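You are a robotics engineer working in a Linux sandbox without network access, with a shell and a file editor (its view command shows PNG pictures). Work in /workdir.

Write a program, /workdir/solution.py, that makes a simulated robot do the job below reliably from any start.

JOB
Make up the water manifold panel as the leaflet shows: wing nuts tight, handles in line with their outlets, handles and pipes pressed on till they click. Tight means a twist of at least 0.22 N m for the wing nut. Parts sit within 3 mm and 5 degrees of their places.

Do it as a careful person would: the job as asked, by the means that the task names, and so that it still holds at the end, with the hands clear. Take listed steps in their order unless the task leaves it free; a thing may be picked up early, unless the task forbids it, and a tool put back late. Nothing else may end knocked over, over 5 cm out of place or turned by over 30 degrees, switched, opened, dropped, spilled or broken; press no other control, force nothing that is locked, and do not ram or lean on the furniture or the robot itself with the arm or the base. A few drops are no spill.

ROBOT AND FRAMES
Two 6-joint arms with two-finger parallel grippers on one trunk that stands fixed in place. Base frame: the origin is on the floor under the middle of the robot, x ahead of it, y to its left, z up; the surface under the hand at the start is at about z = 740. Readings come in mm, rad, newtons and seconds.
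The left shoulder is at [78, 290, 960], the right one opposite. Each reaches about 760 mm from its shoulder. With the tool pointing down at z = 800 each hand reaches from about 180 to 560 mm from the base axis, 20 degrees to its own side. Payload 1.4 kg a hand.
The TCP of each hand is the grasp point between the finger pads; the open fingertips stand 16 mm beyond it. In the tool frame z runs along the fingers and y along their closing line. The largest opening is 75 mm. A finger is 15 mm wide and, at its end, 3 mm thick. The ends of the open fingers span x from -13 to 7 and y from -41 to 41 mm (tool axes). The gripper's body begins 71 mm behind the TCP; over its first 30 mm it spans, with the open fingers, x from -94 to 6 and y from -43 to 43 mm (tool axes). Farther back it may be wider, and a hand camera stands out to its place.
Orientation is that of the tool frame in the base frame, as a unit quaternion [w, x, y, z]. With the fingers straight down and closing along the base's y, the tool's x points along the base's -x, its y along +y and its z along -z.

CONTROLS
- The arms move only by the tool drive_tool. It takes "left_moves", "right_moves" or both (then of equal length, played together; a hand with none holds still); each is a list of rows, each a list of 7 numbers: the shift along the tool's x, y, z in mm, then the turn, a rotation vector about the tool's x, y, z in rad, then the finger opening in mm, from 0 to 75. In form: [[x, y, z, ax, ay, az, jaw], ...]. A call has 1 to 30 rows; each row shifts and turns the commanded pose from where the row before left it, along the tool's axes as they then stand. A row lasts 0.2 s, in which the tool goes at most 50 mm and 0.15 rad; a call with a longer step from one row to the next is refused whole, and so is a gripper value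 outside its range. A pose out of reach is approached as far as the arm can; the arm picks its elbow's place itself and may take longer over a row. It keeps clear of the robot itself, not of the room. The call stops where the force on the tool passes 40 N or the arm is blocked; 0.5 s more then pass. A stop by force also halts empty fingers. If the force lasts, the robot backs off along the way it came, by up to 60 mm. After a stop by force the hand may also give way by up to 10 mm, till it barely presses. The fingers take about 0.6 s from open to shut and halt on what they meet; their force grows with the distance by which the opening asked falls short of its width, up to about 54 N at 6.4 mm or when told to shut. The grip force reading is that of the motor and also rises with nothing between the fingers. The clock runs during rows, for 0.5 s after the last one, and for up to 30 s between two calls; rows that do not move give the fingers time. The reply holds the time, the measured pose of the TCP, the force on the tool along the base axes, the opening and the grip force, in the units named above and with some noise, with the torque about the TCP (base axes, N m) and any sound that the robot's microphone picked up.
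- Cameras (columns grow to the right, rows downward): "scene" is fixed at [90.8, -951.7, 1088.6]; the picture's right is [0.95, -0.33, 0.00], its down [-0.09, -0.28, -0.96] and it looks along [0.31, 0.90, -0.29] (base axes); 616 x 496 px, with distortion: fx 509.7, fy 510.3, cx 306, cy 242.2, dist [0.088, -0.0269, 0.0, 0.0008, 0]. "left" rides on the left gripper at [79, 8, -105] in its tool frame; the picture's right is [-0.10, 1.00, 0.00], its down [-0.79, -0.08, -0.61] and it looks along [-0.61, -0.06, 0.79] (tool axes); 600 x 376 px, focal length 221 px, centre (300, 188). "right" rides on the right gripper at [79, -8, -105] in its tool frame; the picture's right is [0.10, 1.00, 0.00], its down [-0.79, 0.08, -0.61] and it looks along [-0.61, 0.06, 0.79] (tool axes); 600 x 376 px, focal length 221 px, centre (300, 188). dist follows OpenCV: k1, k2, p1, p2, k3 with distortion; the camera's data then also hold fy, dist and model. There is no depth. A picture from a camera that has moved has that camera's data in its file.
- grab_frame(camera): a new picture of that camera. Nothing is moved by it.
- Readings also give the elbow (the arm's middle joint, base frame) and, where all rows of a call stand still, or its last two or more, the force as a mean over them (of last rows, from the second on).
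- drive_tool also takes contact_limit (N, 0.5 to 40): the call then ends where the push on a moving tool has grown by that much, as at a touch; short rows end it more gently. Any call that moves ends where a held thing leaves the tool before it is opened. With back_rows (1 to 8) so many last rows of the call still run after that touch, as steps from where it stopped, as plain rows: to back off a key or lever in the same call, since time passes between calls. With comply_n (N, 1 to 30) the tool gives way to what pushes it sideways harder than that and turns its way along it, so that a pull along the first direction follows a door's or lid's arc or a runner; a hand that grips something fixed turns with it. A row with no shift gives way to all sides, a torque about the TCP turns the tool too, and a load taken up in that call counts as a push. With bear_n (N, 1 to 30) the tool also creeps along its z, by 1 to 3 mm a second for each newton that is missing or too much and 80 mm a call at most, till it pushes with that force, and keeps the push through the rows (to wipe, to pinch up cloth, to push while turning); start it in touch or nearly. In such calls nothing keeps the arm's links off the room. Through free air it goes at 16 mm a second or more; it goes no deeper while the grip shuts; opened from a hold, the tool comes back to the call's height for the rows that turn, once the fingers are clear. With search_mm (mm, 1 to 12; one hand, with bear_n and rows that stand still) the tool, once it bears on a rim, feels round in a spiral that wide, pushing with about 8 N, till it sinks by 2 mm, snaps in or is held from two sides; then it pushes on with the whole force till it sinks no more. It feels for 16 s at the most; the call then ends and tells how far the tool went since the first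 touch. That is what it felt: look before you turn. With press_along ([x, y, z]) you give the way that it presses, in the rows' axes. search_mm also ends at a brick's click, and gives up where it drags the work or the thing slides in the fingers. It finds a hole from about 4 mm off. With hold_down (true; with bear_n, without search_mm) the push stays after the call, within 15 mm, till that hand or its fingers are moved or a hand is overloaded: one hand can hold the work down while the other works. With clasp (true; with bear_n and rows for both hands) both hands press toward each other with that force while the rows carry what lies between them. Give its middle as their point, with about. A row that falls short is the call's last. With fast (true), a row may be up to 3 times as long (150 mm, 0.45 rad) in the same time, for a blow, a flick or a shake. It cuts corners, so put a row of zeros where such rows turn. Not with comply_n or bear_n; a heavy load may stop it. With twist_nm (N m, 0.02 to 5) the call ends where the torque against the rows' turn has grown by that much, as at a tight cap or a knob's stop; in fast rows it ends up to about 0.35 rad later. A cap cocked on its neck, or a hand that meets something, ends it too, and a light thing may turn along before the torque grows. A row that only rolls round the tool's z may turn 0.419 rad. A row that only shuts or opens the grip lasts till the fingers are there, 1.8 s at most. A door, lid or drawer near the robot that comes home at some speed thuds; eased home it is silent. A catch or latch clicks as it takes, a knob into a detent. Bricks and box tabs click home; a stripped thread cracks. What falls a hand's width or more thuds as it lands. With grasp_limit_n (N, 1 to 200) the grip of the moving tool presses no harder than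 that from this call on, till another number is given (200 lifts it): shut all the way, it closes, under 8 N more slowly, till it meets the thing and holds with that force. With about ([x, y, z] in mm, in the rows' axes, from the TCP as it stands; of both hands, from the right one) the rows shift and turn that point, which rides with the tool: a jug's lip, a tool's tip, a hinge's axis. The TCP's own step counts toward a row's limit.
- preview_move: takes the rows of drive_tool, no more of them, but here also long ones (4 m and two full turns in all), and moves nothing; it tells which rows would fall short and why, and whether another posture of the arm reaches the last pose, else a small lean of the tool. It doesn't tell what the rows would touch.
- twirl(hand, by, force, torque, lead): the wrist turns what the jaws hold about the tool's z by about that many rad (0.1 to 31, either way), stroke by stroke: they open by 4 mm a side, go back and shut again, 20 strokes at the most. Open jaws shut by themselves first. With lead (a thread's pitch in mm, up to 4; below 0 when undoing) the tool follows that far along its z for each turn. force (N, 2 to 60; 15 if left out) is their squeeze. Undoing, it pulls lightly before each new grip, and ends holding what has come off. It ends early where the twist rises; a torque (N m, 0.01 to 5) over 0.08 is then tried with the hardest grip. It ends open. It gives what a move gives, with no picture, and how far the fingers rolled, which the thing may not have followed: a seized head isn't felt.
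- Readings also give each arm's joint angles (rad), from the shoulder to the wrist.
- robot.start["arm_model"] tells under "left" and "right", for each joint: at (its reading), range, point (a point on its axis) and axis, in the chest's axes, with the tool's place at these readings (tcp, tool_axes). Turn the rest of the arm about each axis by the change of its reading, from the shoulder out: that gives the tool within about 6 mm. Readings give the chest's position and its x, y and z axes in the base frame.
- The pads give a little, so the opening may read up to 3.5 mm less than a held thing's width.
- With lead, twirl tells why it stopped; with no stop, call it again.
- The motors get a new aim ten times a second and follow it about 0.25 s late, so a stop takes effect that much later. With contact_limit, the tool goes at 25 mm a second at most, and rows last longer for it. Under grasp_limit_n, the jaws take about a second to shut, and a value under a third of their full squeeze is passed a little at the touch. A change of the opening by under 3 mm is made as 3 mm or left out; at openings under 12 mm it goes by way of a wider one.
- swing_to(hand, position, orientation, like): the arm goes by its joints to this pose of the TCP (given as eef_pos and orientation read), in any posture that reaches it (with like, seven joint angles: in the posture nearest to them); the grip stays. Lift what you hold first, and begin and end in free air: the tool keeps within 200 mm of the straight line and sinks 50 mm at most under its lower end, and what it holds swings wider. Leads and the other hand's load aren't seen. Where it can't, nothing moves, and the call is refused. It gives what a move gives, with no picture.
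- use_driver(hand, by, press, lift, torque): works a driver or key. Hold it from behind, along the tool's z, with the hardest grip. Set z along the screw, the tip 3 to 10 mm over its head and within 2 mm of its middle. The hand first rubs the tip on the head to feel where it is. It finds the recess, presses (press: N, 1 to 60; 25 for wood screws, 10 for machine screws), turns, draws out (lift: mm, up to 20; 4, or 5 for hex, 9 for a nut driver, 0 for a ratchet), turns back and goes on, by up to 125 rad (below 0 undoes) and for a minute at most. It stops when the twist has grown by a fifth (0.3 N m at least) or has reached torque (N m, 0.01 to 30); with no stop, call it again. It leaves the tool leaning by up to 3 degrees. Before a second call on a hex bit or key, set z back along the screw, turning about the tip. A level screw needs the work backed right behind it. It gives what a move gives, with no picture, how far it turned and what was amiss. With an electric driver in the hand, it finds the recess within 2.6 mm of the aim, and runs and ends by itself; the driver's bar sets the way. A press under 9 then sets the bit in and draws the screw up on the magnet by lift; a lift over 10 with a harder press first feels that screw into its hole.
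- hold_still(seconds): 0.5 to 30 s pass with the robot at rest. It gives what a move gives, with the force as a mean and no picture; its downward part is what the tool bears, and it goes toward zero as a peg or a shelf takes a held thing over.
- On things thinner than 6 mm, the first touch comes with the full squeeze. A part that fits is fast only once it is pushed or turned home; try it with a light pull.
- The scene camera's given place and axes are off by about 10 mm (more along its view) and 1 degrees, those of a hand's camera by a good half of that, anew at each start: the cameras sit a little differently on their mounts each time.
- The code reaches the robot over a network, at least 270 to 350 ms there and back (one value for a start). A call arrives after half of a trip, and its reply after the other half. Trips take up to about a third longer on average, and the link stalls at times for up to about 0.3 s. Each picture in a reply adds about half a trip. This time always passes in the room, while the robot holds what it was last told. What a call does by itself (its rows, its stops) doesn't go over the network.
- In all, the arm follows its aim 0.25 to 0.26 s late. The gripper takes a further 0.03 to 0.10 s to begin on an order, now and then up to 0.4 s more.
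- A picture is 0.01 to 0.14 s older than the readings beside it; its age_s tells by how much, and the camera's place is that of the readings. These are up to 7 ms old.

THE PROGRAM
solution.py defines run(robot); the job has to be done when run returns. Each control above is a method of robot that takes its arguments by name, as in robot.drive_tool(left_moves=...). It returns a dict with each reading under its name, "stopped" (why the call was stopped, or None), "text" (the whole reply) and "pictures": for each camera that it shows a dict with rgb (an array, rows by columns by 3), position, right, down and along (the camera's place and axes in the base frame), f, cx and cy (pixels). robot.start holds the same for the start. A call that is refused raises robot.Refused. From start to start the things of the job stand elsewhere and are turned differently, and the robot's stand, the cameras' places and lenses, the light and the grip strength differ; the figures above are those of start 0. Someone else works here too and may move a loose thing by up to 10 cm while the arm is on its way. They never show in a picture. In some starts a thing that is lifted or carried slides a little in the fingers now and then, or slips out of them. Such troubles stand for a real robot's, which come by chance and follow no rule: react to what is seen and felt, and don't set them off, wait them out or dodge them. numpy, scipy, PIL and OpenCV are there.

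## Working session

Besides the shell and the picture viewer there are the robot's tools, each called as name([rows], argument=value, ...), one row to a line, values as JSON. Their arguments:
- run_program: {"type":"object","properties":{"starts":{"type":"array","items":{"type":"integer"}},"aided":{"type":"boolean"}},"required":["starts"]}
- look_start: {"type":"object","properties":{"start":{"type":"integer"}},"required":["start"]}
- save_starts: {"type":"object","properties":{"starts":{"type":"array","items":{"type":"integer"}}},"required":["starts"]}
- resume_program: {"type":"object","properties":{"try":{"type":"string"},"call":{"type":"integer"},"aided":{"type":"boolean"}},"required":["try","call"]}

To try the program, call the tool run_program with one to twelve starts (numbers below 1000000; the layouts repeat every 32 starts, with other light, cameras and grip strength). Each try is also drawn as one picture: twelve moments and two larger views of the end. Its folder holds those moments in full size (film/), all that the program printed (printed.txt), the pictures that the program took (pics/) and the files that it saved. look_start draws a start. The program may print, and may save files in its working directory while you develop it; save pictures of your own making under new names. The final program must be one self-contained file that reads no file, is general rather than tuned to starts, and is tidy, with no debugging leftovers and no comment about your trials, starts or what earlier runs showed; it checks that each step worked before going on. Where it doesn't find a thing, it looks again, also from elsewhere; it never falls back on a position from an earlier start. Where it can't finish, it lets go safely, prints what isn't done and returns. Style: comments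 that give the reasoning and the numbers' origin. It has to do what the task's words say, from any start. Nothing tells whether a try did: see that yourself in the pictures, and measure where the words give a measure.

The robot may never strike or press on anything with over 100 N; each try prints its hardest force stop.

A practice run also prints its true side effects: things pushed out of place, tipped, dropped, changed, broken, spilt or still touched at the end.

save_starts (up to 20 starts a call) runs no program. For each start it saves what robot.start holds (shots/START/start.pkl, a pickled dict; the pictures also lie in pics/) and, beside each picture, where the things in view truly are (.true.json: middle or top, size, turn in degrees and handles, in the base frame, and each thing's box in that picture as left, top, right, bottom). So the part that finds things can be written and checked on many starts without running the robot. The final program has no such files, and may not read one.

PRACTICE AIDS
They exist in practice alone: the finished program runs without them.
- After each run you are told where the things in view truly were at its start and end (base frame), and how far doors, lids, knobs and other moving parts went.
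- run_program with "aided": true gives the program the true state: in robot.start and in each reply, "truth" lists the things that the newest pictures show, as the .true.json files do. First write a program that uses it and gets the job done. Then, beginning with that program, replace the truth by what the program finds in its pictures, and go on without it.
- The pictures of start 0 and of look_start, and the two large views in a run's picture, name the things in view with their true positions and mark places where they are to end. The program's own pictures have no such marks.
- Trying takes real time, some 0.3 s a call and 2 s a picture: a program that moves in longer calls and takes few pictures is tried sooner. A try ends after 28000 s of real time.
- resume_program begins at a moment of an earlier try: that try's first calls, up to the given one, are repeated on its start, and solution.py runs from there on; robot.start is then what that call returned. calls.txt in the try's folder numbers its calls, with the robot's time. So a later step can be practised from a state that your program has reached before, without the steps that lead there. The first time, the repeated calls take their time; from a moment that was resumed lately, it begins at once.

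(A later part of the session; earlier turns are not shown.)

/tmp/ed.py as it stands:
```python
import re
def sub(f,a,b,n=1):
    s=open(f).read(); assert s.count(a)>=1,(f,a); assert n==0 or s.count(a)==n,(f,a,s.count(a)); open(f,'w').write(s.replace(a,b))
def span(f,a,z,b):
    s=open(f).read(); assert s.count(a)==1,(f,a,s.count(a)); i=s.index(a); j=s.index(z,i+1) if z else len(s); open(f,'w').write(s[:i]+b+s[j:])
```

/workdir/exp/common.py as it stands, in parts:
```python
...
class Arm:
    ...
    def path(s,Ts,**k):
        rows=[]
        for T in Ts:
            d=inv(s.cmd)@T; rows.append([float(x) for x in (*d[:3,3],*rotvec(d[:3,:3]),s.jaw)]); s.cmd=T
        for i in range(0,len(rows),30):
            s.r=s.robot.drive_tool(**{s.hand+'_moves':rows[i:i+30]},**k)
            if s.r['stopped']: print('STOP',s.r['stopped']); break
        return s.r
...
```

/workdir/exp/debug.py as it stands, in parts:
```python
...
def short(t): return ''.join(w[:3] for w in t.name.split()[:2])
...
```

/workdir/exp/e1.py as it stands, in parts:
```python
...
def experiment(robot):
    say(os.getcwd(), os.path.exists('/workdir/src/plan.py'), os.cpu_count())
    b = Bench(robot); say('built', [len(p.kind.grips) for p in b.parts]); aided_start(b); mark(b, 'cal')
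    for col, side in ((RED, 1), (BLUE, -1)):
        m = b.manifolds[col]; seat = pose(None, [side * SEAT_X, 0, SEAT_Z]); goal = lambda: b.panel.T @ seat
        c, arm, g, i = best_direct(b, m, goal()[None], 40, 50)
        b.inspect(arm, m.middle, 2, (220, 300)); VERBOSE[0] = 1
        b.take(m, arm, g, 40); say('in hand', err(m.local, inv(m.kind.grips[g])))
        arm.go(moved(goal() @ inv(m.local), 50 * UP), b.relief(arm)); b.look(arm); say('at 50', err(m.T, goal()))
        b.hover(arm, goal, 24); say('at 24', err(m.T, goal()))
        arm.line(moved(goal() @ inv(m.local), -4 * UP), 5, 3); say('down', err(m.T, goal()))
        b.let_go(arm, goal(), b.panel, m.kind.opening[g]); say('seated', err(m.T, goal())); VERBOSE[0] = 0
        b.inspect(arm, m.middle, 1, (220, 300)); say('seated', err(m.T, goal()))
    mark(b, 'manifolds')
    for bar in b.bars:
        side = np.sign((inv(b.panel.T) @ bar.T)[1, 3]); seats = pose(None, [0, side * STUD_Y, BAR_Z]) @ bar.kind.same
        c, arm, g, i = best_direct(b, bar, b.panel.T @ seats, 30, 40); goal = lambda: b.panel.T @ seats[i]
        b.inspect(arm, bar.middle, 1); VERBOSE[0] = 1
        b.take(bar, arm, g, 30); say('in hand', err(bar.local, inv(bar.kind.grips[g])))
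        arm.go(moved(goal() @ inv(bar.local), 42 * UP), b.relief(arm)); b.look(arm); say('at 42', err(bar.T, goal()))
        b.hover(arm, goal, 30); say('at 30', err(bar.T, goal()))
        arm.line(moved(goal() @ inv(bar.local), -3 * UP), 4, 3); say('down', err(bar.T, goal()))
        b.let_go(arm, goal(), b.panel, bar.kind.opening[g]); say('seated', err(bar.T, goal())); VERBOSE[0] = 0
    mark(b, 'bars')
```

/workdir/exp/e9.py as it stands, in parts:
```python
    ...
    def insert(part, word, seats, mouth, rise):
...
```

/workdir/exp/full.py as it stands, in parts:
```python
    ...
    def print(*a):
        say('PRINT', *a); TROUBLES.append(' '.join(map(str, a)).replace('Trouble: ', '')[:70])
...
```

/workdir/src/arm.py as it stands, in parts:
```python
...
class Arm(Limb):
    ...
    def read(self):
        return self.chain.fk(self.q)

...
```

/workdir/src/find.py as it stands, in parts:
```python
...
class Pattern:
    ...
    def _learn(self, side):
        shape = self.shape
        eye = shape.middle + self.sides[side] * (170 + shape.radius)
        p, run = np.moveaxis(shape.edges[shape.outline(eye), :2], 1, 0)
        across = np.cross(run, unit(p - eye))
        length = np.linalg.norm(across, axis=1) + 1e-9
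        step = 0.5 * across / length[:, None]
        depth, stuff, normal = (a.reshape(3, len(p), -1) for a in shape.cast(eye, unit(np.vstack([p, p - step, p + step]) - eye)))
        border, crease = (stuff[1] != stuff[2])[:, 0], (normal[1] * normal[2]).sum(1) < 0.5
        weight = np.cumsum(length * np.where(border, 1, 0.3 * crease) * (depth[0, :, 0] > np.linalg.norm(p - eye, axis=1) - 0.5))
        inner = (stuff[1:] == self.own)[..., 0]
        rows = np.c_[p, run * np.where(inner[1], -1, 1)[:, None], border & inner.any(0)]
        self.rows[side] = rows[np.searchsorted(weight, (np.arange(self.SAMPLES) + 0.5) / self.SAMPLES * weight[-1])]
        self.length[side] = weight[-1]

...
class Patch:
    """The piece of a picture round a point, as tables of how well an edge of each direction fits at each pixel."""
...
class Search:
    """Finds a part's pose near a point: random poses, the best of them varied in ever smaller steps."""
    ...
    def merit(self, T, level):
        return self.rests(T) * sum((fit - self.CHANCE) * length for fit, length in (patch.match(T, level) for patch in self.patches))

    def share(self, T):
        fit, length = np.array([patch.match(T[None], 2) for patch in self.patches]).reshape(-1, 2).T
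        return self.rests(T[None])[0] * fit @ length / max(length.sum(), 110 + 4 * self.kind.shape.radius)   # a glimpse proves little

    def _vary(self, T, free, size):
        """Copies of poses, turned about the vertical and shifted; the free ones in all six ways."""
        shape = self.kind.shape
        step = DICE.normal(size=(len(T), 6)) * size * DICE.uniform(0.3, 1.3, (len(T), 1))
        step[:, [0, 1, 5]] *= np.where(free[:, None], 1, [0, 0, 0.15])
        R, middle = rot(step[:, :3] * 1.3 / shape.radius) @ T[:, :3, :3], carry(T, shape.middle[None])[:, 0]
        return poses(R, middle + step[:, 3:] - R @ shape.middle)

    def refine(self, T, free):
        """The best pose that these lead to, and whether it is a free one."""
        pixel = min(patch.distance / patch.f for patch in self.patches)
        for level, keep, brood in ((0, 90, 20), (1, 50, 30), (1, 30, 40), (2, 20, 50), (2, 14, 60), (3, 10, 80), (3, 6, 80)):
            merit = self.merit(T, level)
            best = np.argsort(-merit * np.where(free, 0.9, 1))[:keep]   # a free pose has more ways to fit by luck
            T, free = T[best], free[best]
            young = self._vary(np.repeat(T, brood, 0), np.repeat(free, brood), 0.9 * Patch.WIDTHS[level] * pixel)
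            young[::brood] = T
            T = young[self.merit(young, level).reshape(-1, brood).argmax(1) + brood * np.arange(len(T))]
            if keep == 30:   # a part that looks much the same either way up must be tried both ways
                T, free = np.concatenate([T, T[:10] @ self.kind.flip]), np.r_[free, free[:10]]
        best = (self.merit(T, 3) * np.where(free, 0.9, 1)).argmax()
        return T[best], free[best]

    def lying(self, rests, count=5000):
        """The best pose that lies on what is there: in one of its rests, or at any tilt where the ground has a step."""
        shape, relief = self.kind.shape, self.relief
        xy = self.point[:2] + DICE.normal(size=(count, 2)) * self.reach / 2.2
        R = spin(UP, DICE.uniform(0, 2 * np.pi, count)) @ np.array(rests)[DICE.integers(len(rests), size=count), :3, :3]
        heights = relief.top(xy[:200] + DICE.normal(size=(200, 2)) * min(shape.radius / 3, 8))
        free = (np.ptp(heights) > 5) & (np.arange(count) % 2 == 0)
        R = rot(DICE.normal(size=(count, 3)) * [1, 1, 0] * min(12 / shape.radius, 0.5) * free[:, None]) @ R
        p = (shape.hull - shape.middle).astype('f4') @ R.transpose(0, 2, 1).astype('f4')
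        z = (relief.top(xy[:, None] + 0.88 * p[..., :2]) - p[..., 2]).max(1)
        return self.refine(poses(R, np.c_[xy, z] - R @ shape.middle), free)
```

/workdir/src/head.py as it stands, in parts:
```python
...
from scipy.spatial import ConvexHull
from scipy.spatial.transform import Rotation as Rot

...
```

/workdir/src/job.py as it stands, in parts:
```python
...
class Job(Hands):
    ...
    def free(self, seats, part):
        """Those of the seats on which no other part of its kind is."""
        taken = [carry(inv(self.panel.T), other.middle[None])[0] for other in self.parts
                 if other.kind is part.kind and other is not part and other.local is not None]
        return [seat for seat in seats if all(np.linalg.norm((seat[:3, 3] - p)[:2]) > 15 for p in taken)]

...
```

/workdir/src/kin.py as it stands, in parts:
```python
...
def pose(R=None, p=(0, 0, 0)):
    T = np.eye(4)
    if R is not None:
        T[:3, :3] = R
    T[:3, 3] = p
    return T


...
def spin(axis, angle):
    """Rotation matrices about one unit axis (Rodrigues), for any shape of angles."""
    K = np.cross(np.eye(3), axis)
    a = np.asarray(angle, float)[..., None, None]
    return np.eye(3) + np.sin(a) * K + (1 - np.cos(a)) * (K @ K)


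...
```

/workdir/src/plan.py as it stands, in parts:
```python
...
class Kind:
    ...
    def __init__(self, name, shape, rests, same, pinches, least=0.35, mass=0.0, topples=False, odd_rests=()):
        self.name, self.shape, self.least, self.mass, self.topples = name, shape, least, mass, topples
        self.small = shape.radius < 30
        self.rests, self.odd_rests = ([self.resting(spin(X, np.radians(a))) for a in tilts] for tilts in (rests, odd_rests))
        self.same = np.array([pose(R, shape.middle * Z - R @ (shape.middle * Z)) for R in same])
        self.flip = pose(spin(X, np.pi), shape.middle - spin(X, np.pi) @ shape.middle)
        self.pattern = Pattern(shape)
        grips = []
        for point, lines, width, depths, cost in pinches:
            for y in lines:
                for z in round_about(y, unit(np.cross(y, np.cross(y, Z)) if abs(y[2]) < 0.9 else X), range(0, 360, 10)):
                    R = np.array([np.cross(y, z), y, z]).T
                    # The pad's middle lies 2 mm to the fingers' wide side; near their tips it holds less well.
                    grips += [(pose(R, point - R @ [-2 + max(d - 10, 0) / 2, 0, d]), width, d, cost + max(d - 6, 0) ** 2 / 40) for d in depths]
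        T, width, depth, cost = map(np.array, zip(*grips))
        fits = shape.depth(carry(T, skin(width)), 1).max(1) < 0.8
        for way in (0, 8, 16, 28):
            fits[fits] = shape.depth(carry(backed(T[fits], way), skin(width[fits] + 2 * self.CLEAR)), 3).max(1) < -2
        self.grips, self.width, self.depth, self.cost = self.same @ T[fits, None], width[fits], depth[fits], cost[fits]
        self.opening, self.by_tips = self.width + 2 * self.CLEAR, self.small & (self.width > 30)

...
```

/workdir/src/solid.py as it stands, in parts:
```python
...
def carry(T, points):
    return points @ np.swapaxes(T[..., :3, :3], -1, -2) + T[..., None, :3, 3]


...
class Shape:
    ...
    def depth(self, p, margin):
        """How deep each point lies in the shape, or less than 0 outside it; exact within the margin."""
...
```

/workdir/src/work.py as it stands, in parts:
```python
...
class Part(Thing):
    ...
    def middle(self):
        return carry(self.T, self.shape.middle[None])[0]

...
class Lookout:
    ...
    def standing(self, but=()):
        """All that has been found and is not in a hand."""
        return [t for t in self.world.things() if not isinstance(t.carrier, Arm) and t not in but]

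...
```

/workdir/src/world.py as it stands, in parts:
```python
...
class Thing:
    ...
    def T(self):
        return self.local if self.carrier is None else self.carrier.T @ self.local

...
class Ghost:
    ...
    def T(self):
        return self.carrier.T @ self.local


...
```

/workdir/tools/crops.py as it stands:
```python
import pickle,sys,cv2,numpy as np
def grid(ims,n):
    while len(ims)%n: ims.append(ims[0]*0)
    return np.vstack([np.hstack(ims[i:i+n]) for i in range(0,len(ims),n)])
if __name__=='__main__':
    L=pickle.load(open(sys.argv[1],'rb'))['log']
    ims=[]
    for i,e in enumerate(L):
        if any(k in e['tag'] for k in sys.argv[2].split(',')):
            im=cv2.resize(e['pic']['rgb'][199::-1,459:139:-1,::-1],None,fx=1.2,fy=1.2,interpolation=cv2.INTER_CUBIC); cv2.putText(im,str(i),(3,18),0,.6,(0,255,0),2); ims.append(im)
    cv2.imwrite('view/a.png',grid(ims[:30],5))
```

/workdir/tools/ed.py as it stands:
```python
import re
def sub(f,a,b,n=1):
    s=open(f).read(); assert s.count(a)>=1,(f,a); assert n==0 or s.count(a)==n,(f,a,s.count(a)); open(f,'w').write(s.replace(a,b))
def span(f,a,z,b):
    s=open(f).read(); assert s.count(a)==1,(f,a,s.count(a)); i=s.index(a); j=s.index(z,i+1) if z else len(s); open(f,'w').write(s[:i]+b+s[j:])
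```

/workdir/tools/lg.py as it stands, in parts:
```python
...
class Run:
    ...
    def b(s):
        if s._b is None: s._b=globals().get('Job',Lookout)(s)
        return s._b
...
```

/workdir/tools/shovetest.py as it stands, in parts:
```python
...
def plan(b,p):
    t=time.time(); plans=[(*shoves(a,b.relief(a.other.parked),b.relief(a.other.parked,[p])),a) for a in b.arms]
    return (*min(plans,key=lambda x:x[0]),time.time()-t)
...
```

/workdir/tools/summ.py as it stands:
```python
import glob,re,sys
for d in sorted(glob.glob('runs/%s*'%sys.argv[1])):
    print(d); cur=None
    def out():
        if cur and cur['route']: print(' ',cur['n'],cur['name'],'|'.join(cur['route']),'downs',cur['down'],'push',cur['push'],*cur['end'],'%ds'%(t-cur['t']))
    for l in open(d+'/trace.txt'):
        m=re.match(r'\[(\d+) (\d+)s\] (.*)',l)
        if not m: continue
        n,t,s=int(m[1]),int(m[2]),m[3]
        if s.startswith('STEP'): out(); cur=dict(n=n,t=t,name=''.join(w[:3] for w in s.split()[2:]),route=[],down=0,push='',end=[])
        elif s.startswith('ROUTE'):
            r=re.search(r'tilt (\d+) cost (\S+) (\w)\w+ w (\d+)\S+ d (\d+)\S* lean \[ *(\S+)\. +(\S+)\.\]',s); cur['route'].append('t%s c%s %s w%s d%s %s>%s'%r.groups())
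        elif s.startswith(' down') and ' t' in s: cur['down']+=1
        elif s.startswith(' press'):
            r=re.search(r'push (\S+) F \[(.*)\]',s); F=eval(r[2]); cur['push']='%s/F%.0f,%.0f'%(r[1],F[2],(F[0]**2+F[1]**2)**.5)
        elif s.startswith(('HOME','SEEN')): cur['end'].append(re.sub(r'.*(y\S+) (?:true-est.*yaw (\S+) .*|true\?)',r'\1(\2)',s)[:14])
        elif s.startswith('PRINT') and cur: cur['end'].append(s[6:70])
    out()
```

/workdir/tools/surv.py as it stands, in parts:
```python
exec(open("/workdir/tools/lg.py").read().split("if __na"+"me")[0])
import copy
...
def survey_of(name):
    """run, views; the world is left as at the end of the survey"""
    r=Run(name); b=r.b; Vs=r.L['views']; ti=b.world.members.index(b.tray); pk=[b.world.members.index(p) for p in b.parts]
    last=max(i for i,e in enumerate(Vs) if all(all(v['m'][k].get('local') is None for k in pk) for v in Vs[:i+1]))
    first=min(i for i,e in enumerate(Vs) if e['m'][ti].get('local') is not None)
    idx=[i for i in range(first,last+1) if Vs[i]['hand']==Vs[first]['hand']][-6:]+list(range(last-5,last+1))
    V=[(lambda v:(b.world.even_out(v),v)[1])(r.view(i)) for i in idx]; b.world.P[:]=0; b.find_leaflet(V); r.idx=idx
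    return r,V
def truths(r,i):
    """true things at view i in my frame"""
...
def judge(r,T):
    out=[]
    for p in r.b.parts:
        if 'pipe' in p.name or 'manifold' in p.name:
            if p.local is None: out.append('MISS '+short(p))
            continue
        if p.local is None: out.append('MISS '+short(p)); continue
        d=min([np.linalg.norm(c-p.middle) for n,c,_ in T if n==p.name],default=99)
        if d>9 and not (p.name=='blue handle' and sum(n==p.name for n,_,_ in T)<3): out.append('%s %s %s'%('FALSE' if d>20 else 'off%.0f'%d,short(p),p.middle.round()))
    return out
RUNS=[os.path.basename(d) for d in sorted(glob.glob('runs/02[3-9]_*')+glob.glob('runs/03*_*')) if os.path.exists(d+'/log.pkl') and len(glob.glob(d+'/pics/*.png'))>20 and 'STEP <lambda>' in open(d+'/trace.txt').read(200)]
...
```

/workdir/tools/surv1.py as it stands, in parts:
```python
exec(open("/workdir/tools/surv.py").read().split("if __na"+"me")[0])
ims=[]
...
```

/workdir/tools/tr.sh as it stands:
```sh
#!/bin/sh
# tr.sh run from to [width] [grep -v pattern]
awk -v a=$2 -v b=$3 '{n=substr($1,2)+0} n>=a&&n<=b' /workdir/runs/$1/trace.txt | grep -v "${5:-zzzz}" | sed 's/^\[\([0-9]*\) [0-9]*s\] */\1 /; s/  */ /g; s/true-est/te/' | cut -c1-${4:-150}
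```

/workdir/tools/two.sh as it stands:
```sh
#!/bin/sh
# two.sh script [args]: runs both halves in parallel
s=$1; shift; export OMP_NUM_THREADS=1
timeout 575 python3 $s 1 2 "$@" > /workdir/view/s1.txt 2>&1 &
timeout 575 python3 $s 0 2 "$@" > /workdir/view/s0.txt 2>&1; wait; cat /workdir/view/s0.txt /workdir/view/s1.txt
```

```bash
cd /workdir; export OMP_NUM_THREADS=1; python3 - <<'E'
import sys; sys.path.insert(0,'/workdir/tools')
from ed import *
sub('tools/surv.py',"""        if d>9 and""","""        if d<=9 and 'bar' not in p.name:
            tt=min([(np.linalg.norm(c-p.middle),t) for n,c,t in T if n==p.name])[1]; mine=np.degrees(np.arccos(p.T[2,2].clip(-1,1)))
            if abs(tt-mine)>25: out.append('TILT %s %s true %d mine %d'%(short(p),p.middle.round(),tt,mine))
        if d>9 and""")
E
time sh tools/two.sh tools/surv.py
```

```text
026_start0 36s m64 m61 h68 h64 h63 h59 h54 h50 n72 n65 b75 b72 | TILT bluhan [269. -11. 749.] true 87 mine 0 TILT bluhan [268. 204. 749.] true 88 mine 179
026_start24 40s m62 m61 h47 h46 h40? h65 h64 h61 n69 n67 b71 b62 |
027_start15 33s m63 m64 h68 h68 h57 h61 h60 h60 n70 n66 b69 b66 |
027_start24 38s m58 m62 h51 h49 h46 h71 h64 h63 n70 n65 b79 b68 |
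028_start24 40s m62 m58 h48 h44 h41? h61 h60 h59? n70 n69 b73 b66 |
028_start6 39s m65 m62 h51 h47 h44 h70 h64 h62 n73 n70 b70 b66 |
029_start19 46s m60 m67 h60 h58 h43 h66 h65 h61 n67 b74 b60 n54? |
029_start6 36s m62 m61 h52 h50 h47 h65 h64 h56 n74 n74 b72 b67 |
030_start15 35s m61 m58 h66 h62 h57 h61 h61 h60 n71 n66 b69 b62 |
030_start4 38s m62 m63 h71 h62 h44? h69 h68 h64 n72 n68 b72 b66 |
026_start13 35s m63 m62 h67 h59 h50? h64 h58 h41? n74 n71 b66 b60 |
026_start28 40s m60 m63 h63 h57 h52? h62 h61 h57 n60 n59 b78 b72 |
027_start16 37s m67 m60 h72 h69 h57 h67 h59 h59 n65 n65 b68 b66 | TILT bluhan [214. -38. 748.] true 87 mine 0
027_start5 35s m63 m59 h67 h64 h48 h63 h62 h61 n71 n69 b74 b71 | TILT redhan [ 303. -367.  748.] true 89 mine 0
028_start5 43s m62 m66 h65 h65 h41? h65 h63 h61 n69 n69 b70 b48? | TILT redhan [ 305. -367.  748.] true 89 mine 0 FALSE clabar [ 423. -568.  761.]
028_start8 36s m61 m65 h69 h59 h50 h65 h62 h62 n70 n64 b73 b62 |
029_start29 38s m65 m60 h69 h68 h61 h70 h67 h67 n68 n68 b71 b69 |
029_start8 35s m64 m65 h67 h61 h49 h62 h60 h55 n73 n70 b67 b64 | TILT redhan [ 373. -352.  747.] true 89 mine 0
030_start30 35s m61 m65 h64 h61 h51 h65 h64 h59 n69 n64 b72 b63 | TILT bluhan [316.  20. 748.] true 88 mine 0
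030_start6 43s m62 m59 h53 h52 h67 h62 h50 n74 n74 b78 b66 h38? | TILT bluhan [ 193. -131.  747.] true 87 mine 0
real	7m46.960s
user	14m47.082s
sys	0m18.484s
```

```bash
cd /workdir; export OMP_NUM_THREADS=1; python3 - <<'E'
import sys; sys.path.insert(0,'/workdir/tools')
from ed import *
span('src/find.py',"        for level, keep, brood in ((0, 90, 20)","            T, free = T[best], free[best]",'''        for level, keep, brood in ((0, 90, 20), (1, 50, 30), (1, 30, 40), (2, 20, 50), (2, 14, 60), (3, 10, 80), (3, 6, 80)):
            order = np.argsort(-self.merit(T, level) * np.where(free, 0.9, 1))   # a free pose has more ways to fit by luck
            # Blurred, a handle fits about as well whichever side is up, so the best few of each side stay in the race.
            sides = np.rint(T[order, 2, 2])
            best = np.unique(np.concatenate([order[:keep]] + [order[sides == side][:keep // 3] for side in (-1, 0, 1) if self.kind.small]))
''')
E
sed -n '/def refine/,/return T\[best\]/p' src/find.py; cat tools/ed.py
```

```text
    def refine(self, T, free):
        """The best pose that these lead to, and whether it is a free one."""
        pixel = min(patch.distance / patch.f for patch in self.patches)
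        for level, keep, brood in ((0, 90, 20), (1, 50, 30), (1, 30, 40), (2, 20, 50), (2, 14, 60), (3, 10, 80), (3, 6, 80)):
            order = np.argsort(-self.merit(T, level) * np.where(free, 0.9, 1))   # a free pose has more ways to fit by luck
            # Blurred, a handle fits about as well whichever side is up, so the best few of each side stay in the race.
            sides = np.rint(T[order, 2, 2])
            best = np.unique(np.concatenate([order[:keep]] + [order[sides == side][:keep // 3] for side in (-1, 0, 1) if self.kind.small]))
            T, free = T[best], free[best]
            young = self._vary(np.repeat(T, brood, 0), np.repeat(free, brood), 0.9 * Patch.WIDTHS[level] * pixel)
            young[::brood] = T
            T = young[self.merit(young, level).reshape(-1, brood).argmax(1) + brood * np.arange(len(T))]
            if keep == 30:   # a part that looks much the same either way up must be tried both ways
                T, free = np.concatenate([T, T[:10] @ self.kind.flip]), np.r_[free, free[:10]]
        best = (self.merit(T, 3) * np.where(free, 0.9, 1)).argmax()
        return T[best], free[best]
import re
def sub(f,a,b,n=1):
    s=open(f).read(); assert s.count(a)>=1,(f,a); assert n==0 or s.count(a)==n,(f,a,s.count(a)); open(f,'w').write(s.replace(a,b))
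def span(f,a,z,b):
    s=open(f).read(); assert s.count(a)==1,(f,a,s.count(a)); i=s.index(a); j=s.index(z,i+1) if z else len(s); open(f,'w').write(s[:i]+b+s[j:])
```

```bash
cd /workdir; export OMP_NUM_THREADS=1; python3 - <<'E'
import sys; sys.path.insert(0,'/workdir/tools')
from ed import *
span('src/find.py',"            order = np.argsort(-self.merit(T, level)","        best = (self.merit(T, 3)",'''            order = np.argsort(-self.merit(T, level) * np.where(free, 0.9, 1))   # a free pose has more ways to fit by luck
            # Blurred, a small part fits about as well whichever way its hole faces, so the best of each way stay in the race.
            facing = (T[order, :3, 2] @ np.r_[np.eye(3), -np.eye(3)].T).argmax(1)
            best = np.unique(np.concatenate([order[:keep]] + [order[facing == k][:keep // 4] for k in range(6 * self.kind.small)]))
            T, free = T[best], free[best]
            young = self._vary(np.repeat(T, brood, 0), np.repeat(free, brood), 0.9 * Patch.WIDTHS[level] * pixel)
            young[::brood] = T
            T = young[self.merit(young, level).reshape(-1, brood).argmax(1) + brood * np.arange(len(T))]
''')
E
cat > tools/resttest.py <<'E'
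exec(open("/workdir/tools/surv.py").read().split("if __na"+"me")[0])
src=open('bak/ctx17/find.py').read(); i=src.index('    def refine'); ns={}
exec('class Old:\n'+src[i:src.index('    def lying')],globals(),ns); NEW=Search.refine; OLD=ns['Old'].refine
tot=Counter()
for name in RUNS[int(sys.argv[1])::int(sys.argv[2])]:
    r,V=survey_of(name); T=truths(r,r.idx[-1]); b=r.b; out=[]
    for n,c,tilt in T:
        if 'handle' not in n and 'nut' not in n: continue
        p=[p for p in b.parts if p.name==n][0]
        s=Search(V,p.kind,c+[2,-2,0],8+p.shape.radius/3,b.standing())
        if not s.patches: continue
        res=[]
        for k,f in enumerate((OLD,NEW)):
            Search.refine=f; t=time.time(); A,l=s.lying(p.kind.rests); tot['t%d'%k]+=time.time()-t; mine=np.degrees(np.arccos(A[2,2].clip(-1,1)))
            bad=abs(mine-tilt)>25 or np.linalg.norm(carry(A,p.shape.middle[None])-c)>9; tot['bad%d'%k]+=bad; res.append((bad,'%d/%.2f/%.0f'%(mine,s.share(A),s.merit(A[None],3)[0]),A))
        tot['n']+=1
        flip=res[0][2][:3,2]@res[1][2][:3,2]<-.5
        if res[0][0] or res[1][0] or flip: out.append('%s %s true %d: %s %s%s;'%(short(p),c.round(),tilt,res[0][1],res[1][1],' FLIP'*int(flip)))
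    print(name,*out,flush=True)
print(tot)
E
time sh tools/two.sh tools/resttest.py
```

```text
026_start0 bluhan [268. -12. 748.] true 87: 0/0.55/68 87/0.58/73; bluhan [268. 202. 748.] true 88: 0/0.56/68 136/0.55/99 FLIP;
026_start24
027_start15
027_start24
028_start24
028_start6
029_start19
029_start6
030_start15
030_start4
Counter({'n': 70, 't0': 44.67810535430908, 't1': 39.3321692943573, 'bad0': np.int64(2), 'bad1': np.int64(1)})
026_start13 bluhan [ 365. -244.  758.] true 42: 10/0.48/30 33/0.53/44;
026_start28
027_start16 bluhan [215. -37. 748.] true 87: 0/0.59/102 38/0.61/120;
027_start5
028_start5 redhan [ 306. -366.  748.] true 89: 12/0.39/19 71/0.41/23;
028_start8
029_start29
029_start8
030_start30 bluhan [316.  20. 748.] true 88: 0/0.60/82 87/0.65/92;
030_start6 redhan [ 211. -412.  748.] true 87: 142/0.37/-4 49/0.42/11; bluhan [ 193. -133.  748.] true 87: 0/0.51/55 87/0.55/63;
Counter({'n': 71, 't0': 42.96496391296387, 't1': 38.51244878768921, 'bad0': np.int64(6), 'bad1': np.int64(2)})
real	2m58.260s
user	5m35.183s
sys	0m8.064s
```

```bash
cd /workdir; export OMP_NUM_THREADS=1; cat src/head.py; grep -n "edges" src/solid.py; python3 - <<'E'
import sys; sys.path.insert(0,'/workdir/tools')
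from ed import *
sub('src/find.py',"""        weight = np.cumsum(length * np.where(border, 1, 0.3 * crease) * (depth[0, :, 0] > np.linalg.norm(p - eye, axis=1) - 0.5))
""","""        weight = length * np.where(border, 1, 0.3 * crease) * (depth[0, :, 0] > np.linalg.norm(p - eye, axis=1) - 0.5)
        flat = np.cross(p, self.sides[side])   # edges that lie behind one another count once
        weight = np.cumsum(weight / (np.exp(-cdist(flat, flat, 'sqeuclidean') / 3) @ weight / np.sqrt(3 * np.pi)).clip(1))
""")
sub('src/head.py',"from scipy.spatial.transform","from scipy.spatial.distance import cdist\nfrom scipy.spatial.transform")
sub('src/plan.py',"        self.flip = pose(spin(X, np.pi), shape.middle - spin(X, np.pi) @ shape.middle)\n","")
sub('tools/resttest.py',"for k,f in enumerate((OLD,NEW))","for k,f in enumerate((NEW,NEW))")
E
time sh tools/two.sh tools/resttest.py
```

```text
from collections import Counter
from contextlib import suppress

import cv2
import numpy as np
from numpy.linalg import inv
from scipy.linalg import block_diag
from scipy.ndimage import gaussian_filter1d, maximum_filter1d
from scipy.spatial import ConvexHull
from scipy.spatial.transform import Rotation as Rot

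DICE = np.random.default_rng(1)   # for the searches that go by random trials
26:        edges = []
32:                    edges.append([p + t * (q - p), (q - p) / count, self.normals[i], self.normals[other]])
33:        self.edges = np.array(edges)
65:        self.edges = np.vstack([s.edges for s in solids])
66:        spaced = np.vstack([self.corners, self.edges[:, 0]])
69:        self.sharp = (self.edges[:, 2] * self.edges[:, 3]).sum(1) < 0.8
83:        facing = np.einsum('nij,nj->ni', self.edges[:, 2:], eye - self.edges[:, 0]) > 0
026_start0
026_start24
027_start15
027_start24
028_start24
028_start6 redhan [ 461. -487.  763.] true 0: 0/0.23/18 0/0.25/17;
029_start19
029_start6
030_start15
030_start4
Counter({'n': 70, 't0': 60.906702280044556, 't1': 37.828593492507935, 'bad0': np.int64(1), 'bad1': np.int64(0)})
026_start13 redhan [ 364. -317.  755.] true 28: 111/0.30/14 118/0.30/14; bluhan [ 365. -244.  758.] true 42: 138/0.26/17 32/0.30/25;
026_start28
027_start16
027_start5
028_start5
028_start8
029_start29
029_start8
030_start30
030_start6
Counter({'n': 71, 't0': 60.651625871658325, 't1': 37.27020335197449, 'bad0': np.int64(2), 'bad1': np.int64(1)})
real	3m11.889s
user	6m3.269s
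sys	0m8.750s
```

```bash
cd /workdir; export OMP_NUM_THREADS=1; sh tools/tr.sh 030_start30 292 378 170 "settle" | head -60;  sh tools/tr.sh 030_start30 719 740 170 | head -30
```

```text
292 look 57 l pan 0.88 bluhan 0.35 clabar 0.94 te [-0.3 0.7 0.2] yaw 0 tilt 0
292 CHECK clamp bar [-0.1 0.3 -0.1] t0.3 y-0.0 te [-0.3 0.7 0.2] yaw 0 tilt 0
292 MARK 04
292 STEP fit_bar clamp bar
296 look 58 l pan 0.88 
300 look 59 l pan 0.92 
300 search blue handle [379. 71. 762.] -> [379. 70. 762.] tilt 0 0.57
300 ROUTE clamp bar [ 445. -429. 760.] tilt 179 cost 2.2 right w 16 d 8.0 lean [1. 0.] goal 0 [ 499. -188. 812.] 1s
306 look 60 r clabar 0.94 te [-0.3 0.6 -0.4] yaw -90 tilt 0
309 look 61 r clabar 0.89 te [-0.4 0.7 -0.3] yaw -90 tilt 0
312 grip [-0.4 -0.1 -0.4 -0.1 0. 0.2] 15.6
315 look 62 r clabar 0.87 te [-0.3 1.2 -0.1] yaw -90 tilt 0
319 look 63 r pan 0.89 clabar 0.77 [-1. -0.1 52.1] t0.2 y-0.2 te [-0.6 0.1 0. ] yaw -1 tilt 1
322 look 64 r pan 0.89 clabar 0.83 [-1.3 -0.8 36. ] t0.4 y0.0 te [-0.3 -0.2 0.1] yaw -1 tilt 1
325 look 65 r pan 0.88 clabar 0.85 [-0.5 0.4 30.1] t0.2 y0.0 te [-0.1 0.6 0. ] yaw -1 tilt 1
326 down [ 0.7 -0.4 22.7] t0.3 y-0.1 push 0 F [-5.7, -0.8, -3.0] 
327 down [-0.5 0.2 17.6] t0.2 y0.1 push 0 F [-3.2, -1.8, -2.0] 
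329 look 66 r pan 0.86 clabar 0.75 [-0.5 -0.1 17.7] t0.2 y0.1 te [-0.2 0. 0.4] yaw -1 tilt 1
330 down [0.4 1.3 4.3] t0.2 y0.2 push 0 F [-7.1, -2.9, -1.5] 
331 down [ 0.5 -0.9 3. ] t0.6 y-0.2 push 0 F [-7.1, -1.0, 5.9] 
335 look 67 r pan 0.83 clabar 0.93 te [-0.7 0.4 0.9] yaw 0 tilt 8
335 CHECK clamp bar [-0.2 0. 1.2] t4.9 y0.2 te [-0.7 0.4 0.9] yaw 0 tilt 8
339 look 68 r pan 0.81 clabar 0.90 te [-0.5 0.2 -1.1] yaw 0 tilt 8
343 look 69 r pan 0.76 clabar 0.84 te [-0.7 0.1 -0.3] yaw 0 tilt 8
343 PRINT Trouble: the clamp bar is not right on its seat
343 STEP fit_bar clamp bar
344 ROUTE clamp bar [ 499. -188. 820.] tilt 6 cost 2.4 right w 16 d 8.0 lean [6. 0.] goal 0 [ 499. -188. 812.] 2s
348 look 70 r pan 0.79 clabar 0.94 te [-0.7 0.4 -0.2] yaw 0 tilt 8
351 look 71 r pan 0.77 clabar 0.88 te [-0.6 0.3 -0.3] yaw 0 tilt 8
354 grip [-0.7 -0.1 -0.6 -0. 0. -0.1] 15.6
357 look 72 r pan 0.82 clabar 0.90 te [-0.3 0.4 -0.4] yaw 1 tilt 7
361 look 73 r pan 0.86 clabar 0.85 [-2.8 -0.3 46.4] t1.0 y0.6 te [ 0.1 0.3 -0.3] yaw 0 tilt 1
364 look 74 r pan 0.89 clabar 0.82 [ 0.1 0.8 38. ] t0.3 y0.2 te [-0.7 1.2 0.1] yaw 0 tilt 1
368 look 75 r pan 0.85 clabar 0.88 [ 0.6 0.1 31. ] t0.2 y-0.0 te [-0.2 0.9 0.1] yaw 0 tilt 1
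369 down [-0.6 0.2 23. ] t0.2 y0.1 push 0 F [-6.0, -2.0, -2.0] 
370 down [ 0.4 0. 17.7] t0.2 y-0.1 push 0 F [-5.3, -1.8, -3.0] 
372 look 76 r pan 0.86 clabar 0.87 [ 0.4 0.2 17.5] t0.1 y-0.1 te [ 0. 0.7 -0.4] yaw 0 tilt 1
373 down [-0.8 0.9 3.6] t0.2 y0.0 push 0 F [-5.0, -1.6, -1.5] 
374 down [-0.2 -1.6 -0. ] t0.3 y-0.2 push 0 F [-6.7, -2.4, 3.1] 
378 look 77 r pan 0.82 clabar 0.72 te [-0.2 0.1 0.1] yaw 0 tilt 0
378 CHECK clamp bar [-0.5 -0.2 0. ] t0.6 y-0.1 te [-0.2 0.1 0.1] yaw 0 tilt 0
378 MARK 05
378 STEP fit_nut wing nut
378 ROUTE wing nut [358. 254. 764.] tilt 0 cost 2.4 left w 37.6 d 8.0 lean [20. 20.] goal 4 [493. -5. 830.] 1s
721 look 113 r pan 0.56 clabar 0.41 winnut 0.76 te [-0.3 0.5 0.4] yaw 80 tilt 0
721 STROKE r w38 d8 lean 30 plan 1.89 True z 51.8 9N/-0.07 13N/0.23 7N/0.42 8N/0.50 7N/0.60
721 MARK 06
721 STEP fit_nut wing nut
721 ROUTE wing nut [ 356. -457. 762.] tilt 89 cost 9.7 right w 37.6 d 10.5 lean [19. 70.] goal 9 [ 499. -188. 830.] 3s
725 look 114 r winnut 0.91 te [ 1.2 0.8 -1.1] yaw 77 tilt 90
726 settle r [-0.9 0.6 0.6 0.1 0.1 0.1] lead [-0. 2. -1. -4. -1. 1.]
728 look 115 r winnut 0.92 te [ 1.2 0.9 -1.2] yaw 77 tilt 90
729 settle r [-1.6 0.3 -0.6 0.1 0.1 0.1] lead [ 2. -0. -3. -1. -1. 4.]
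730 settle r [-0.7 0.3 -0.7 0.1 0.1 0.1] lead [ 0. -2. 0. -1. -1. 2.]
731 grip [-0.7 0.3 -0.7 0.1 0.1 0.1] 36.5
734 look 116 r winnut 0.87 te [-0. 0.9 -0.3] yaw 76 tilt 90
736 28 {} [370.3, -452.2, 815.9] F [0.2, -1.6, -0.4] M [-0.01, -0.03, -0.01] o 0.0 stopped in row 3 (right hand): the held thing left the tool; the commanded pose 
737 PRINT Trouble: the wing nut slipped out of the fingers
737 STEP fit_nut wing nut
```

```bash
cd /workdir; python3 tools/summ.py 030_start15 | cut -c1-260; python3 tools/summ.py 030_start4 | cut -c1-260
```

```text
runs/030_start15
  210 hotman t0 c2.5 r w30 d8 14>14 downs 4 push  121s
  255 colman t1 c4.8 r w30 d8 32>32 downs 2 push  100s
  291 clabar t1 c2.5 r w1 d11 10>10 downs 5 push  97s
  331 clabar t179 c5.1 l w1 d11 29>30 downs 4 push  117s
  375 winnut t90 c8.3 l w37 d10 30>60 downs 4 push  Trouble: the grip on the wing nut reads 36.3 mm 952s
  704 winnut t89 c8.4 r w37 d10 29>60 downs 2 push  573s
  1010 redhan t1 c8.7 r w4 d7 9>10|t1 c3.5 r w1 d10 30>30 downs 2 push 21/F23,5 212s
  1086 redhan t0 c3.7 r w1 d10 30>30 downs 0 push  Trouble: the red handle is not where I thought 10s
  1107 bluhan t2 c1.5 r w1 d10 12>10 downs 6 push 21/F22,4 197s
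  1164 bluhan t1 c1.9 r w1 d10 19>20 downs 2 push 21/F22,3 134s
  1204 bluhan t2 c7.0 l w4 d10 12>10|t1 c1.5 r w1 d10 10>10 downs 2 push 28/F27,3 168s
  1266 redhan t0 c3.8 r w1 d10 30>30 downs 2 push 21/F21,6 114s
  1315 redhan t0 c20.5 r w4 d12 7>10|t1 c4.7 r w1 d10 30>30 downs 2 push 21/F22,3 197s
  1390 redpip t0 c5.5 r w1 d0 40>40 downs 4 push 14/F14,0 149s
  1436 redpip t0 c5.8 r w1 d9 40>40 downs 2 push 14/F15,0 143s
  1484 redpip t1 c7.6 r w1 d0 51>50 downs 4 push 28/F27,8 175s
  1531 blupip t0 c3.6 l w1 d0 30>30 downs 28 push 28/F24,2 460s
  1653 blupip t0 c5.5 l w1 d9 40>40 downs 4 push 21/F21,5 145s
  1701 blupip t0 c7.8 l w1 d9 50>50 downs 4 push 21/F17,1 150s
runs/030_start4
  111 colman t26 c18.0 r w1 d12 41>52|t1 c3.4 r w30 d8 23>22 downs 3 push  166s
  186 hotman t0 c2.3 r w30 d8 14>14 downs 3 push  99s
  220 clabar t179 c2.4 r w1 d11 1>0 downs 16 push  227s
  282 clabar t0 c3.6 l w1 d11 20>20 downs 11 push  Trouble: the clamp bar has turned in the fingers too far to be p 168s
  341 clabar t0 c3.4 l w1 d11 20>20 downs 5 push  110s
  400 winnut t0 c9.8 r w37 d12 10>10 downs 0 push  Trouble: the grip on the wing nut reads 9.5 mm 25s
  413 winnut t0 c3.9 l w37 d8 30>30 downs 2 push  960s
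  755 winnut t0 c5.8 r w37 d10 10>10 downs 0 push  Trouble: the grip on the wing nut reads 8.8 mm 28s
  767 winnut t0 c6.5 r w37 d10 10>10 downs 1 push  Trouble: the wing nut slipped out of the fingers 84s
  806 winnut t8 c1.0 r w14 d8 3>10 downs 3 push  655s
  1012 redhan t1 c2.0 r w1 d10 20>20 downs 2 push 21/F22,2 127s
  1051 redhan t2 c2.1 r w1 d10 18>20 downs 2 push 21/F22,1 123s
  1095 redhan t4 c4.3 r w1 d10 34>30 downs 2 push 21/F22,7 131s
  1133 bluhan t1 c2.6 r w1 d7 19>20 downs 2 push 21/F25,4 119s
  1170 bluhan t1 c1.0 r w1 d7 1>0 downs 2 push 28/F27,1 129s
  1208 bluhan t1 c4.1 l w1 d10 31>30 downs 1 push 21/F21,1 140s
  1252 redpip t0 c3.7 r w1 d0 30>30 downs 3 push 21/F24,3 159s
  1304 redpip t1 c4.6 r w1 d9 29>30 downs 0 push  Trouble: the red pipe has turned in the fingers too far to be pu 25s
  1319 redpip t1 c5.2 r w1 d0 39>40 downs 5 push 14/F17,0 197s
  1393 blupip t1 c1.9 l w1 d0 9>10 downs 3 push 21/F21,0 135s
  1439 blupip t1 c3.7 l w1 d0 29>30 downs 2 push 28/F25,1 197s
  1501 blupip t0 c5.6 l w1 d9 40>40 downs 2 push 21/F21,2 145s
  1547 redpip t1 c5.3 r w1 d0 39>40 downs 4 push 28/F29,3 236s
```

```bash
cd /workdir; sh tools/tr.sh 030_start4 400 413 170 | head -20;  sh tools/tr.sh 030_start4 755 822 170 | head -50; grep -n "36.3" runs/030_start15/trace.txt | cut -c1-100
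```

```text
400 look 79 l pan 0.83 clabar 0.22 clabar 0.88 te [-1.5 -0.3 0.5] yaw 0 tilt 0
400 CHECK clamp bar [ 0.1 0.4 -0.4] t0.5 y0.2 te [-1.5 -0.3 0.5] yaw 0 tilt 0
400 MARK 05
400 STEP fit_nut wing nut
400 ROUTE wing nut [ 492. -515. 765.] tilt 0 cost 9.8 right w 37.6 d 12.5 lean [10. 10.] goal 19 [ 491. -225. 830.] 3s
406 look 80 r winnut 0.82 te [ 0.8 0.3 -0.6] yaw -74 tilt 0
407 settle r [-1.5 0.4 -0.6 0.1 0.3 -0.1] lead [ 1. 1. -5. -2. -1. -2.]
409 look 81 r winnut 0.85 te [ 0.8 0.2 -0.7] yaw -74 tilt 0
410 settle r [ 0.6 -0.9 0.9 -0.3 -0.2 0.1] lead [ 0. 3. -2. 4. -2. 2.]
411 settle r [ 1.4 -1.3 0.7 -0.3 -0.5 -0.1] lead [ 1. 4. -5. 10. -1. -0.]
412 settle r [-0.2 -0.9 0.4 -0.2 -0.4 -0. ] lead [ 2. 8. -14. 14. -1. 2.]
413 grip [-0.2 -0.9 0.4 -0.2 -0.4 -0. ] 9.5
413 PRINT Trouble: the grip on the wing nut reads 9.5 mm
413 STEP fit_nut wing nut
755 look 119 r pan 0.83 clabar 0.38 winnut 0.89 te [-0.4 -0. -0.2] yaw 47 tilt 0
755 STROKE r w15 d8 lean 20 plan 1.62 True z 52.4 3N/0.19 10N/0.31 10N/0.39 11N/0.50 12N/0.61
755 MARK 06
755 STEP fit_nut wing nut
755 ROUTE wing nut [ 492. -516. 764.] tilt 0 cost 5.8 right w 37.6 d 10.5 lean [10. 10.] goal 7 [ 491. -225. 830.] 1s
759 look 120 r winnut 0.85 te [ 1.5 -0.1 -0.4] yaw -70 tilt 0
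760 settle r [ 0.6 -0.3 0.8 -0.2 -0.1 -0.2] lead [-1. 1. 2. -1. -3. -4.]
762 look 121 r winnut 0.83 te [ 1.5 -0.3 -0.5] yaw -70 tilt 0
763 settle r [ 0.9 -1.7 2.3 -0.2 -0.3 -0.2] lead [ 2. 3. 3. -0. 0. -1.]
764 settle r [ 1.5 -0.3 0.8 -0.2 -0.3 0. ] lead [-1. 1. 1. 4. -0. -0.]
765 settle r [ 2.1 -1.1 2.3 -0.4 -0.4 -0.1] lead [-1. 3. 3. 3. -3. -3.]
766 settle r [ 1.9 -1.3 2.2 -0.5 -0.5 0. ] lead [-1. 6. -2. 8. -3. 1.]
767 grip [ 1.9 -1.3 2.2 -0.5 -0.5 0. ] 8.8
767 PRINT Trouble: the grip on the wing nut reads 8.8 mm
767 STEP fit_nut wing nut
774 look 122 r 
778 look 123 r redpip 0.26 
778 search wing nut [ 492. -517. 765.] -> [ 490. -517. 764.] tilt 0 0.60
778 ROUTE wing nut [ 490. -517. 764.] tilt 0 cost 6.5 right w 37.6 d 10.5 lean [10. 10.] goal 7 [ 490. -225. 830.] 1s
782 look 124 r winnut 0.87 te [ 1.6 0.1 -0.5] yaw -73 tilt 0
783 settle r [ 0.7 -0.4 2.1 -0. -0.3 0.4] lead [ 0. 5. -2. 2. 2. 7.]
785 look 125 r winnut 0.86 te [ 1.6 -0. -0.5] yaw -73 tilt 0
786 settle r [-1. 0.5 1. 0.2 0.2 0.1] lead [ 1. 2. 0. -6. 2. 1.]
787 settle r [ 2. -0.6 1.5 -0.2 -0.4 0. ] lead [-1. 2. 3. 4. 1. -0.]
788 settle r [ 1.7 -1.3 1.9 -0.2 -0.4 0. ] lead [ 0. 2. 5. 1. -1. 1.]
789 settle r [ 2. -1.8 2.2 -0.5 -0.5 0. ] lead [-0. 4. 1. 6. -4. 1.]
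790 grip [ 2. -1.8 2.2 -0.5 -0.5 0. ] 35.6
793 look 126 r winnut 0.86 te [ 1.7 -0.5 -1.3] yaw -75 tilt 1
797 look 127 r pan 0.74 clabar 0.23 winnut 0.74 [-0.9 -1.7 34.6] t0.2 y-0.4 te [ 1.3 -0.3 -1.4] yaw 15 tilt 1
798 settle r [-1.2 0.5 -1.3 -0.2 0.3 0. ] lead [-2. -3. -1. -3. -2. -2.]
800 look 128 r pan 0.77 clabar 0.17 winnut 0.81 [-1.5 0.6 17.1] t0.5 y-0.1 te [ 0.9 0.4 -1. ] yaw 16 tilt 1
801 settle r [-0.7 -0.2 0.3 -0. 0.1 -0.1] lead [ 0. 1. -1. -2. -0. -1.]
803 look 129 r pan 0.75 clabar 0.15 winnut 0.82 [-0.6 0.1 13.3] t0.2 y-0.1 te [ 1. -0.1 -1.2] yaw 16 tilt 1
804 down [-0.3 -0.2 7. ] t0.3 y-0.0 push 0 F [-6.3, -1.6, -0.9] 
805 9 {} [484.2, -218.1, 861.7] F [0.7, 0.1, -0.1] M [-0.01, -0.02, 0.01] o 0.0 stopped in row 7 (right hand): the held thing left the tool; the commanded pose 
806 PRINT Trouble: the wing nut slipped out of the fingers
806 STEP fit_nut wing nut
813 look 130 r pan 0.84 clabar 0.17 
817 look 131 r pan 0.84 clabar 0.16 
817 search wing nut [ 488. -225. 846.] -> [ 489. -226. 842.] tilt 8 0.59
817 ROUTE wing nut [ 489. -226. 842.] tilt 8 cost 1.0 right w 14.8 d 8.0 lean [ 3. 10.] goal 1 [ 490. -226. 830.] 1s
821 look 132 r pan 0.89 clabar 0.12 winnut 0.84 te [ 0.2 1.2 -2.6] yaw 16 tilt 0
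822 settle r [-0.2 -0.6 -0.2 -0.3 -0.1 -0.4] lead [-1. 1. -4. 4. -6. -8.]
168:[386 758s]  grip [-0.2  0.3 -0.   0.1 -0.1 -0.1] 36.3
265:[704 1688s] PRINT Trouble: the grip on the wing nut reads 36.3 mm
273:[717 1718s]  grip [-0.8 -0.6 -0.6 -0.2  0.2 -0. ] 36.3
493:[1236 3243s]  look 185 r pan 0.87 bluhan 0.82 true?
582:[1378 3643s]  down [0.6 0.5 5.7] t0.4 y0.1 push 0 F [6.9, 2.0, 1.0] 
622:[1436 3850s]  look 226 r pan 0.81 redpip 0.86 redhan 0.31 true-est [ 1.   1.7 -0.2] yaw 48 tilt 
623:[1436 3850s] MARK 14
624:[1436 3850s] STEP fit_pipe red pipe
625:[1436 3851s] ROUTE red pipe [ 583. -469.  799.] tilt 0 cost 5.8 right w 16 d 9 lean [40. 40.] go
```

```bash
cd /workdir; export OMP_NUM_THREADS=1; python3 tools/lg.py 030_start4 "[81,121,125,126]" "z=4,crop=(220,90,380,230),n=4"; sh tools/tr.sh 030_start15 660 720 170 "settle" | head -40
```

```text
663 look 103 r pan 0.79 clabar 0.38 winnut 0.87 te [-0.1 -0.1 0.1] yaw 51 tilt 0
672 STROKE r w38 d8 lean 30 plan 1.35 False z 52.8 4N/0.15 9N/0.11 10N/0.11 13N/0.13
676 look 104 r pan 0.75 winnut 0.75 te [-0.1 0. -0.7] yaw -26 tilt 0
685 STROKE r w15 d11 lean 30 plan 1.62 False z 52.6 8N/0.08 7N/0.13 11N/0.11 13N/0.13
689 look 105 r pan 0.73 winnut 0.85 te [-0.1 0.1 -0.5] yaw 64 tilt 0
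698 STROKE r w38 d8 lean 30 plan 1.62 False z 52.4 9N/0.07 0N/0.09 11N/0.12 11N/0.13
702 look 106 r pan 0.74 winnut 0.87 te [-0.2 0.1 -0. ] yaw -28 tilt 0
704 PRINT Trouble: the grip on the wing nut reads 36.3 mm
704 STEP fit_nut wing nut
707 ROUTE wing nut [ 369. -429. 762.] tilt 89 cost 8.4 right w 37.6 d 10.5 lean [29. 60.] goal 9 [ 534. -240. 830.] 3s
711 look 107 r pan 0.21 redpip 0.40 winnut 0.98 te [-2.2 5.2 -1.2] yaw -82 tilt 90
714 look 108 r pan 0.06 redpip 0.32 redhan 0.38 winnut 0.96 te [-2.3 5. -1.3] yaw -82 tilt 90
717 grip [-0.8 -0.6 -0.6 -0.2 0.2 -0. ] 36.3
720 look 109 r pan 0.20 redpip 0.35 winnut 0.88 te [-2.4 4.1 -1.3] yaw -82 tilt 90
```

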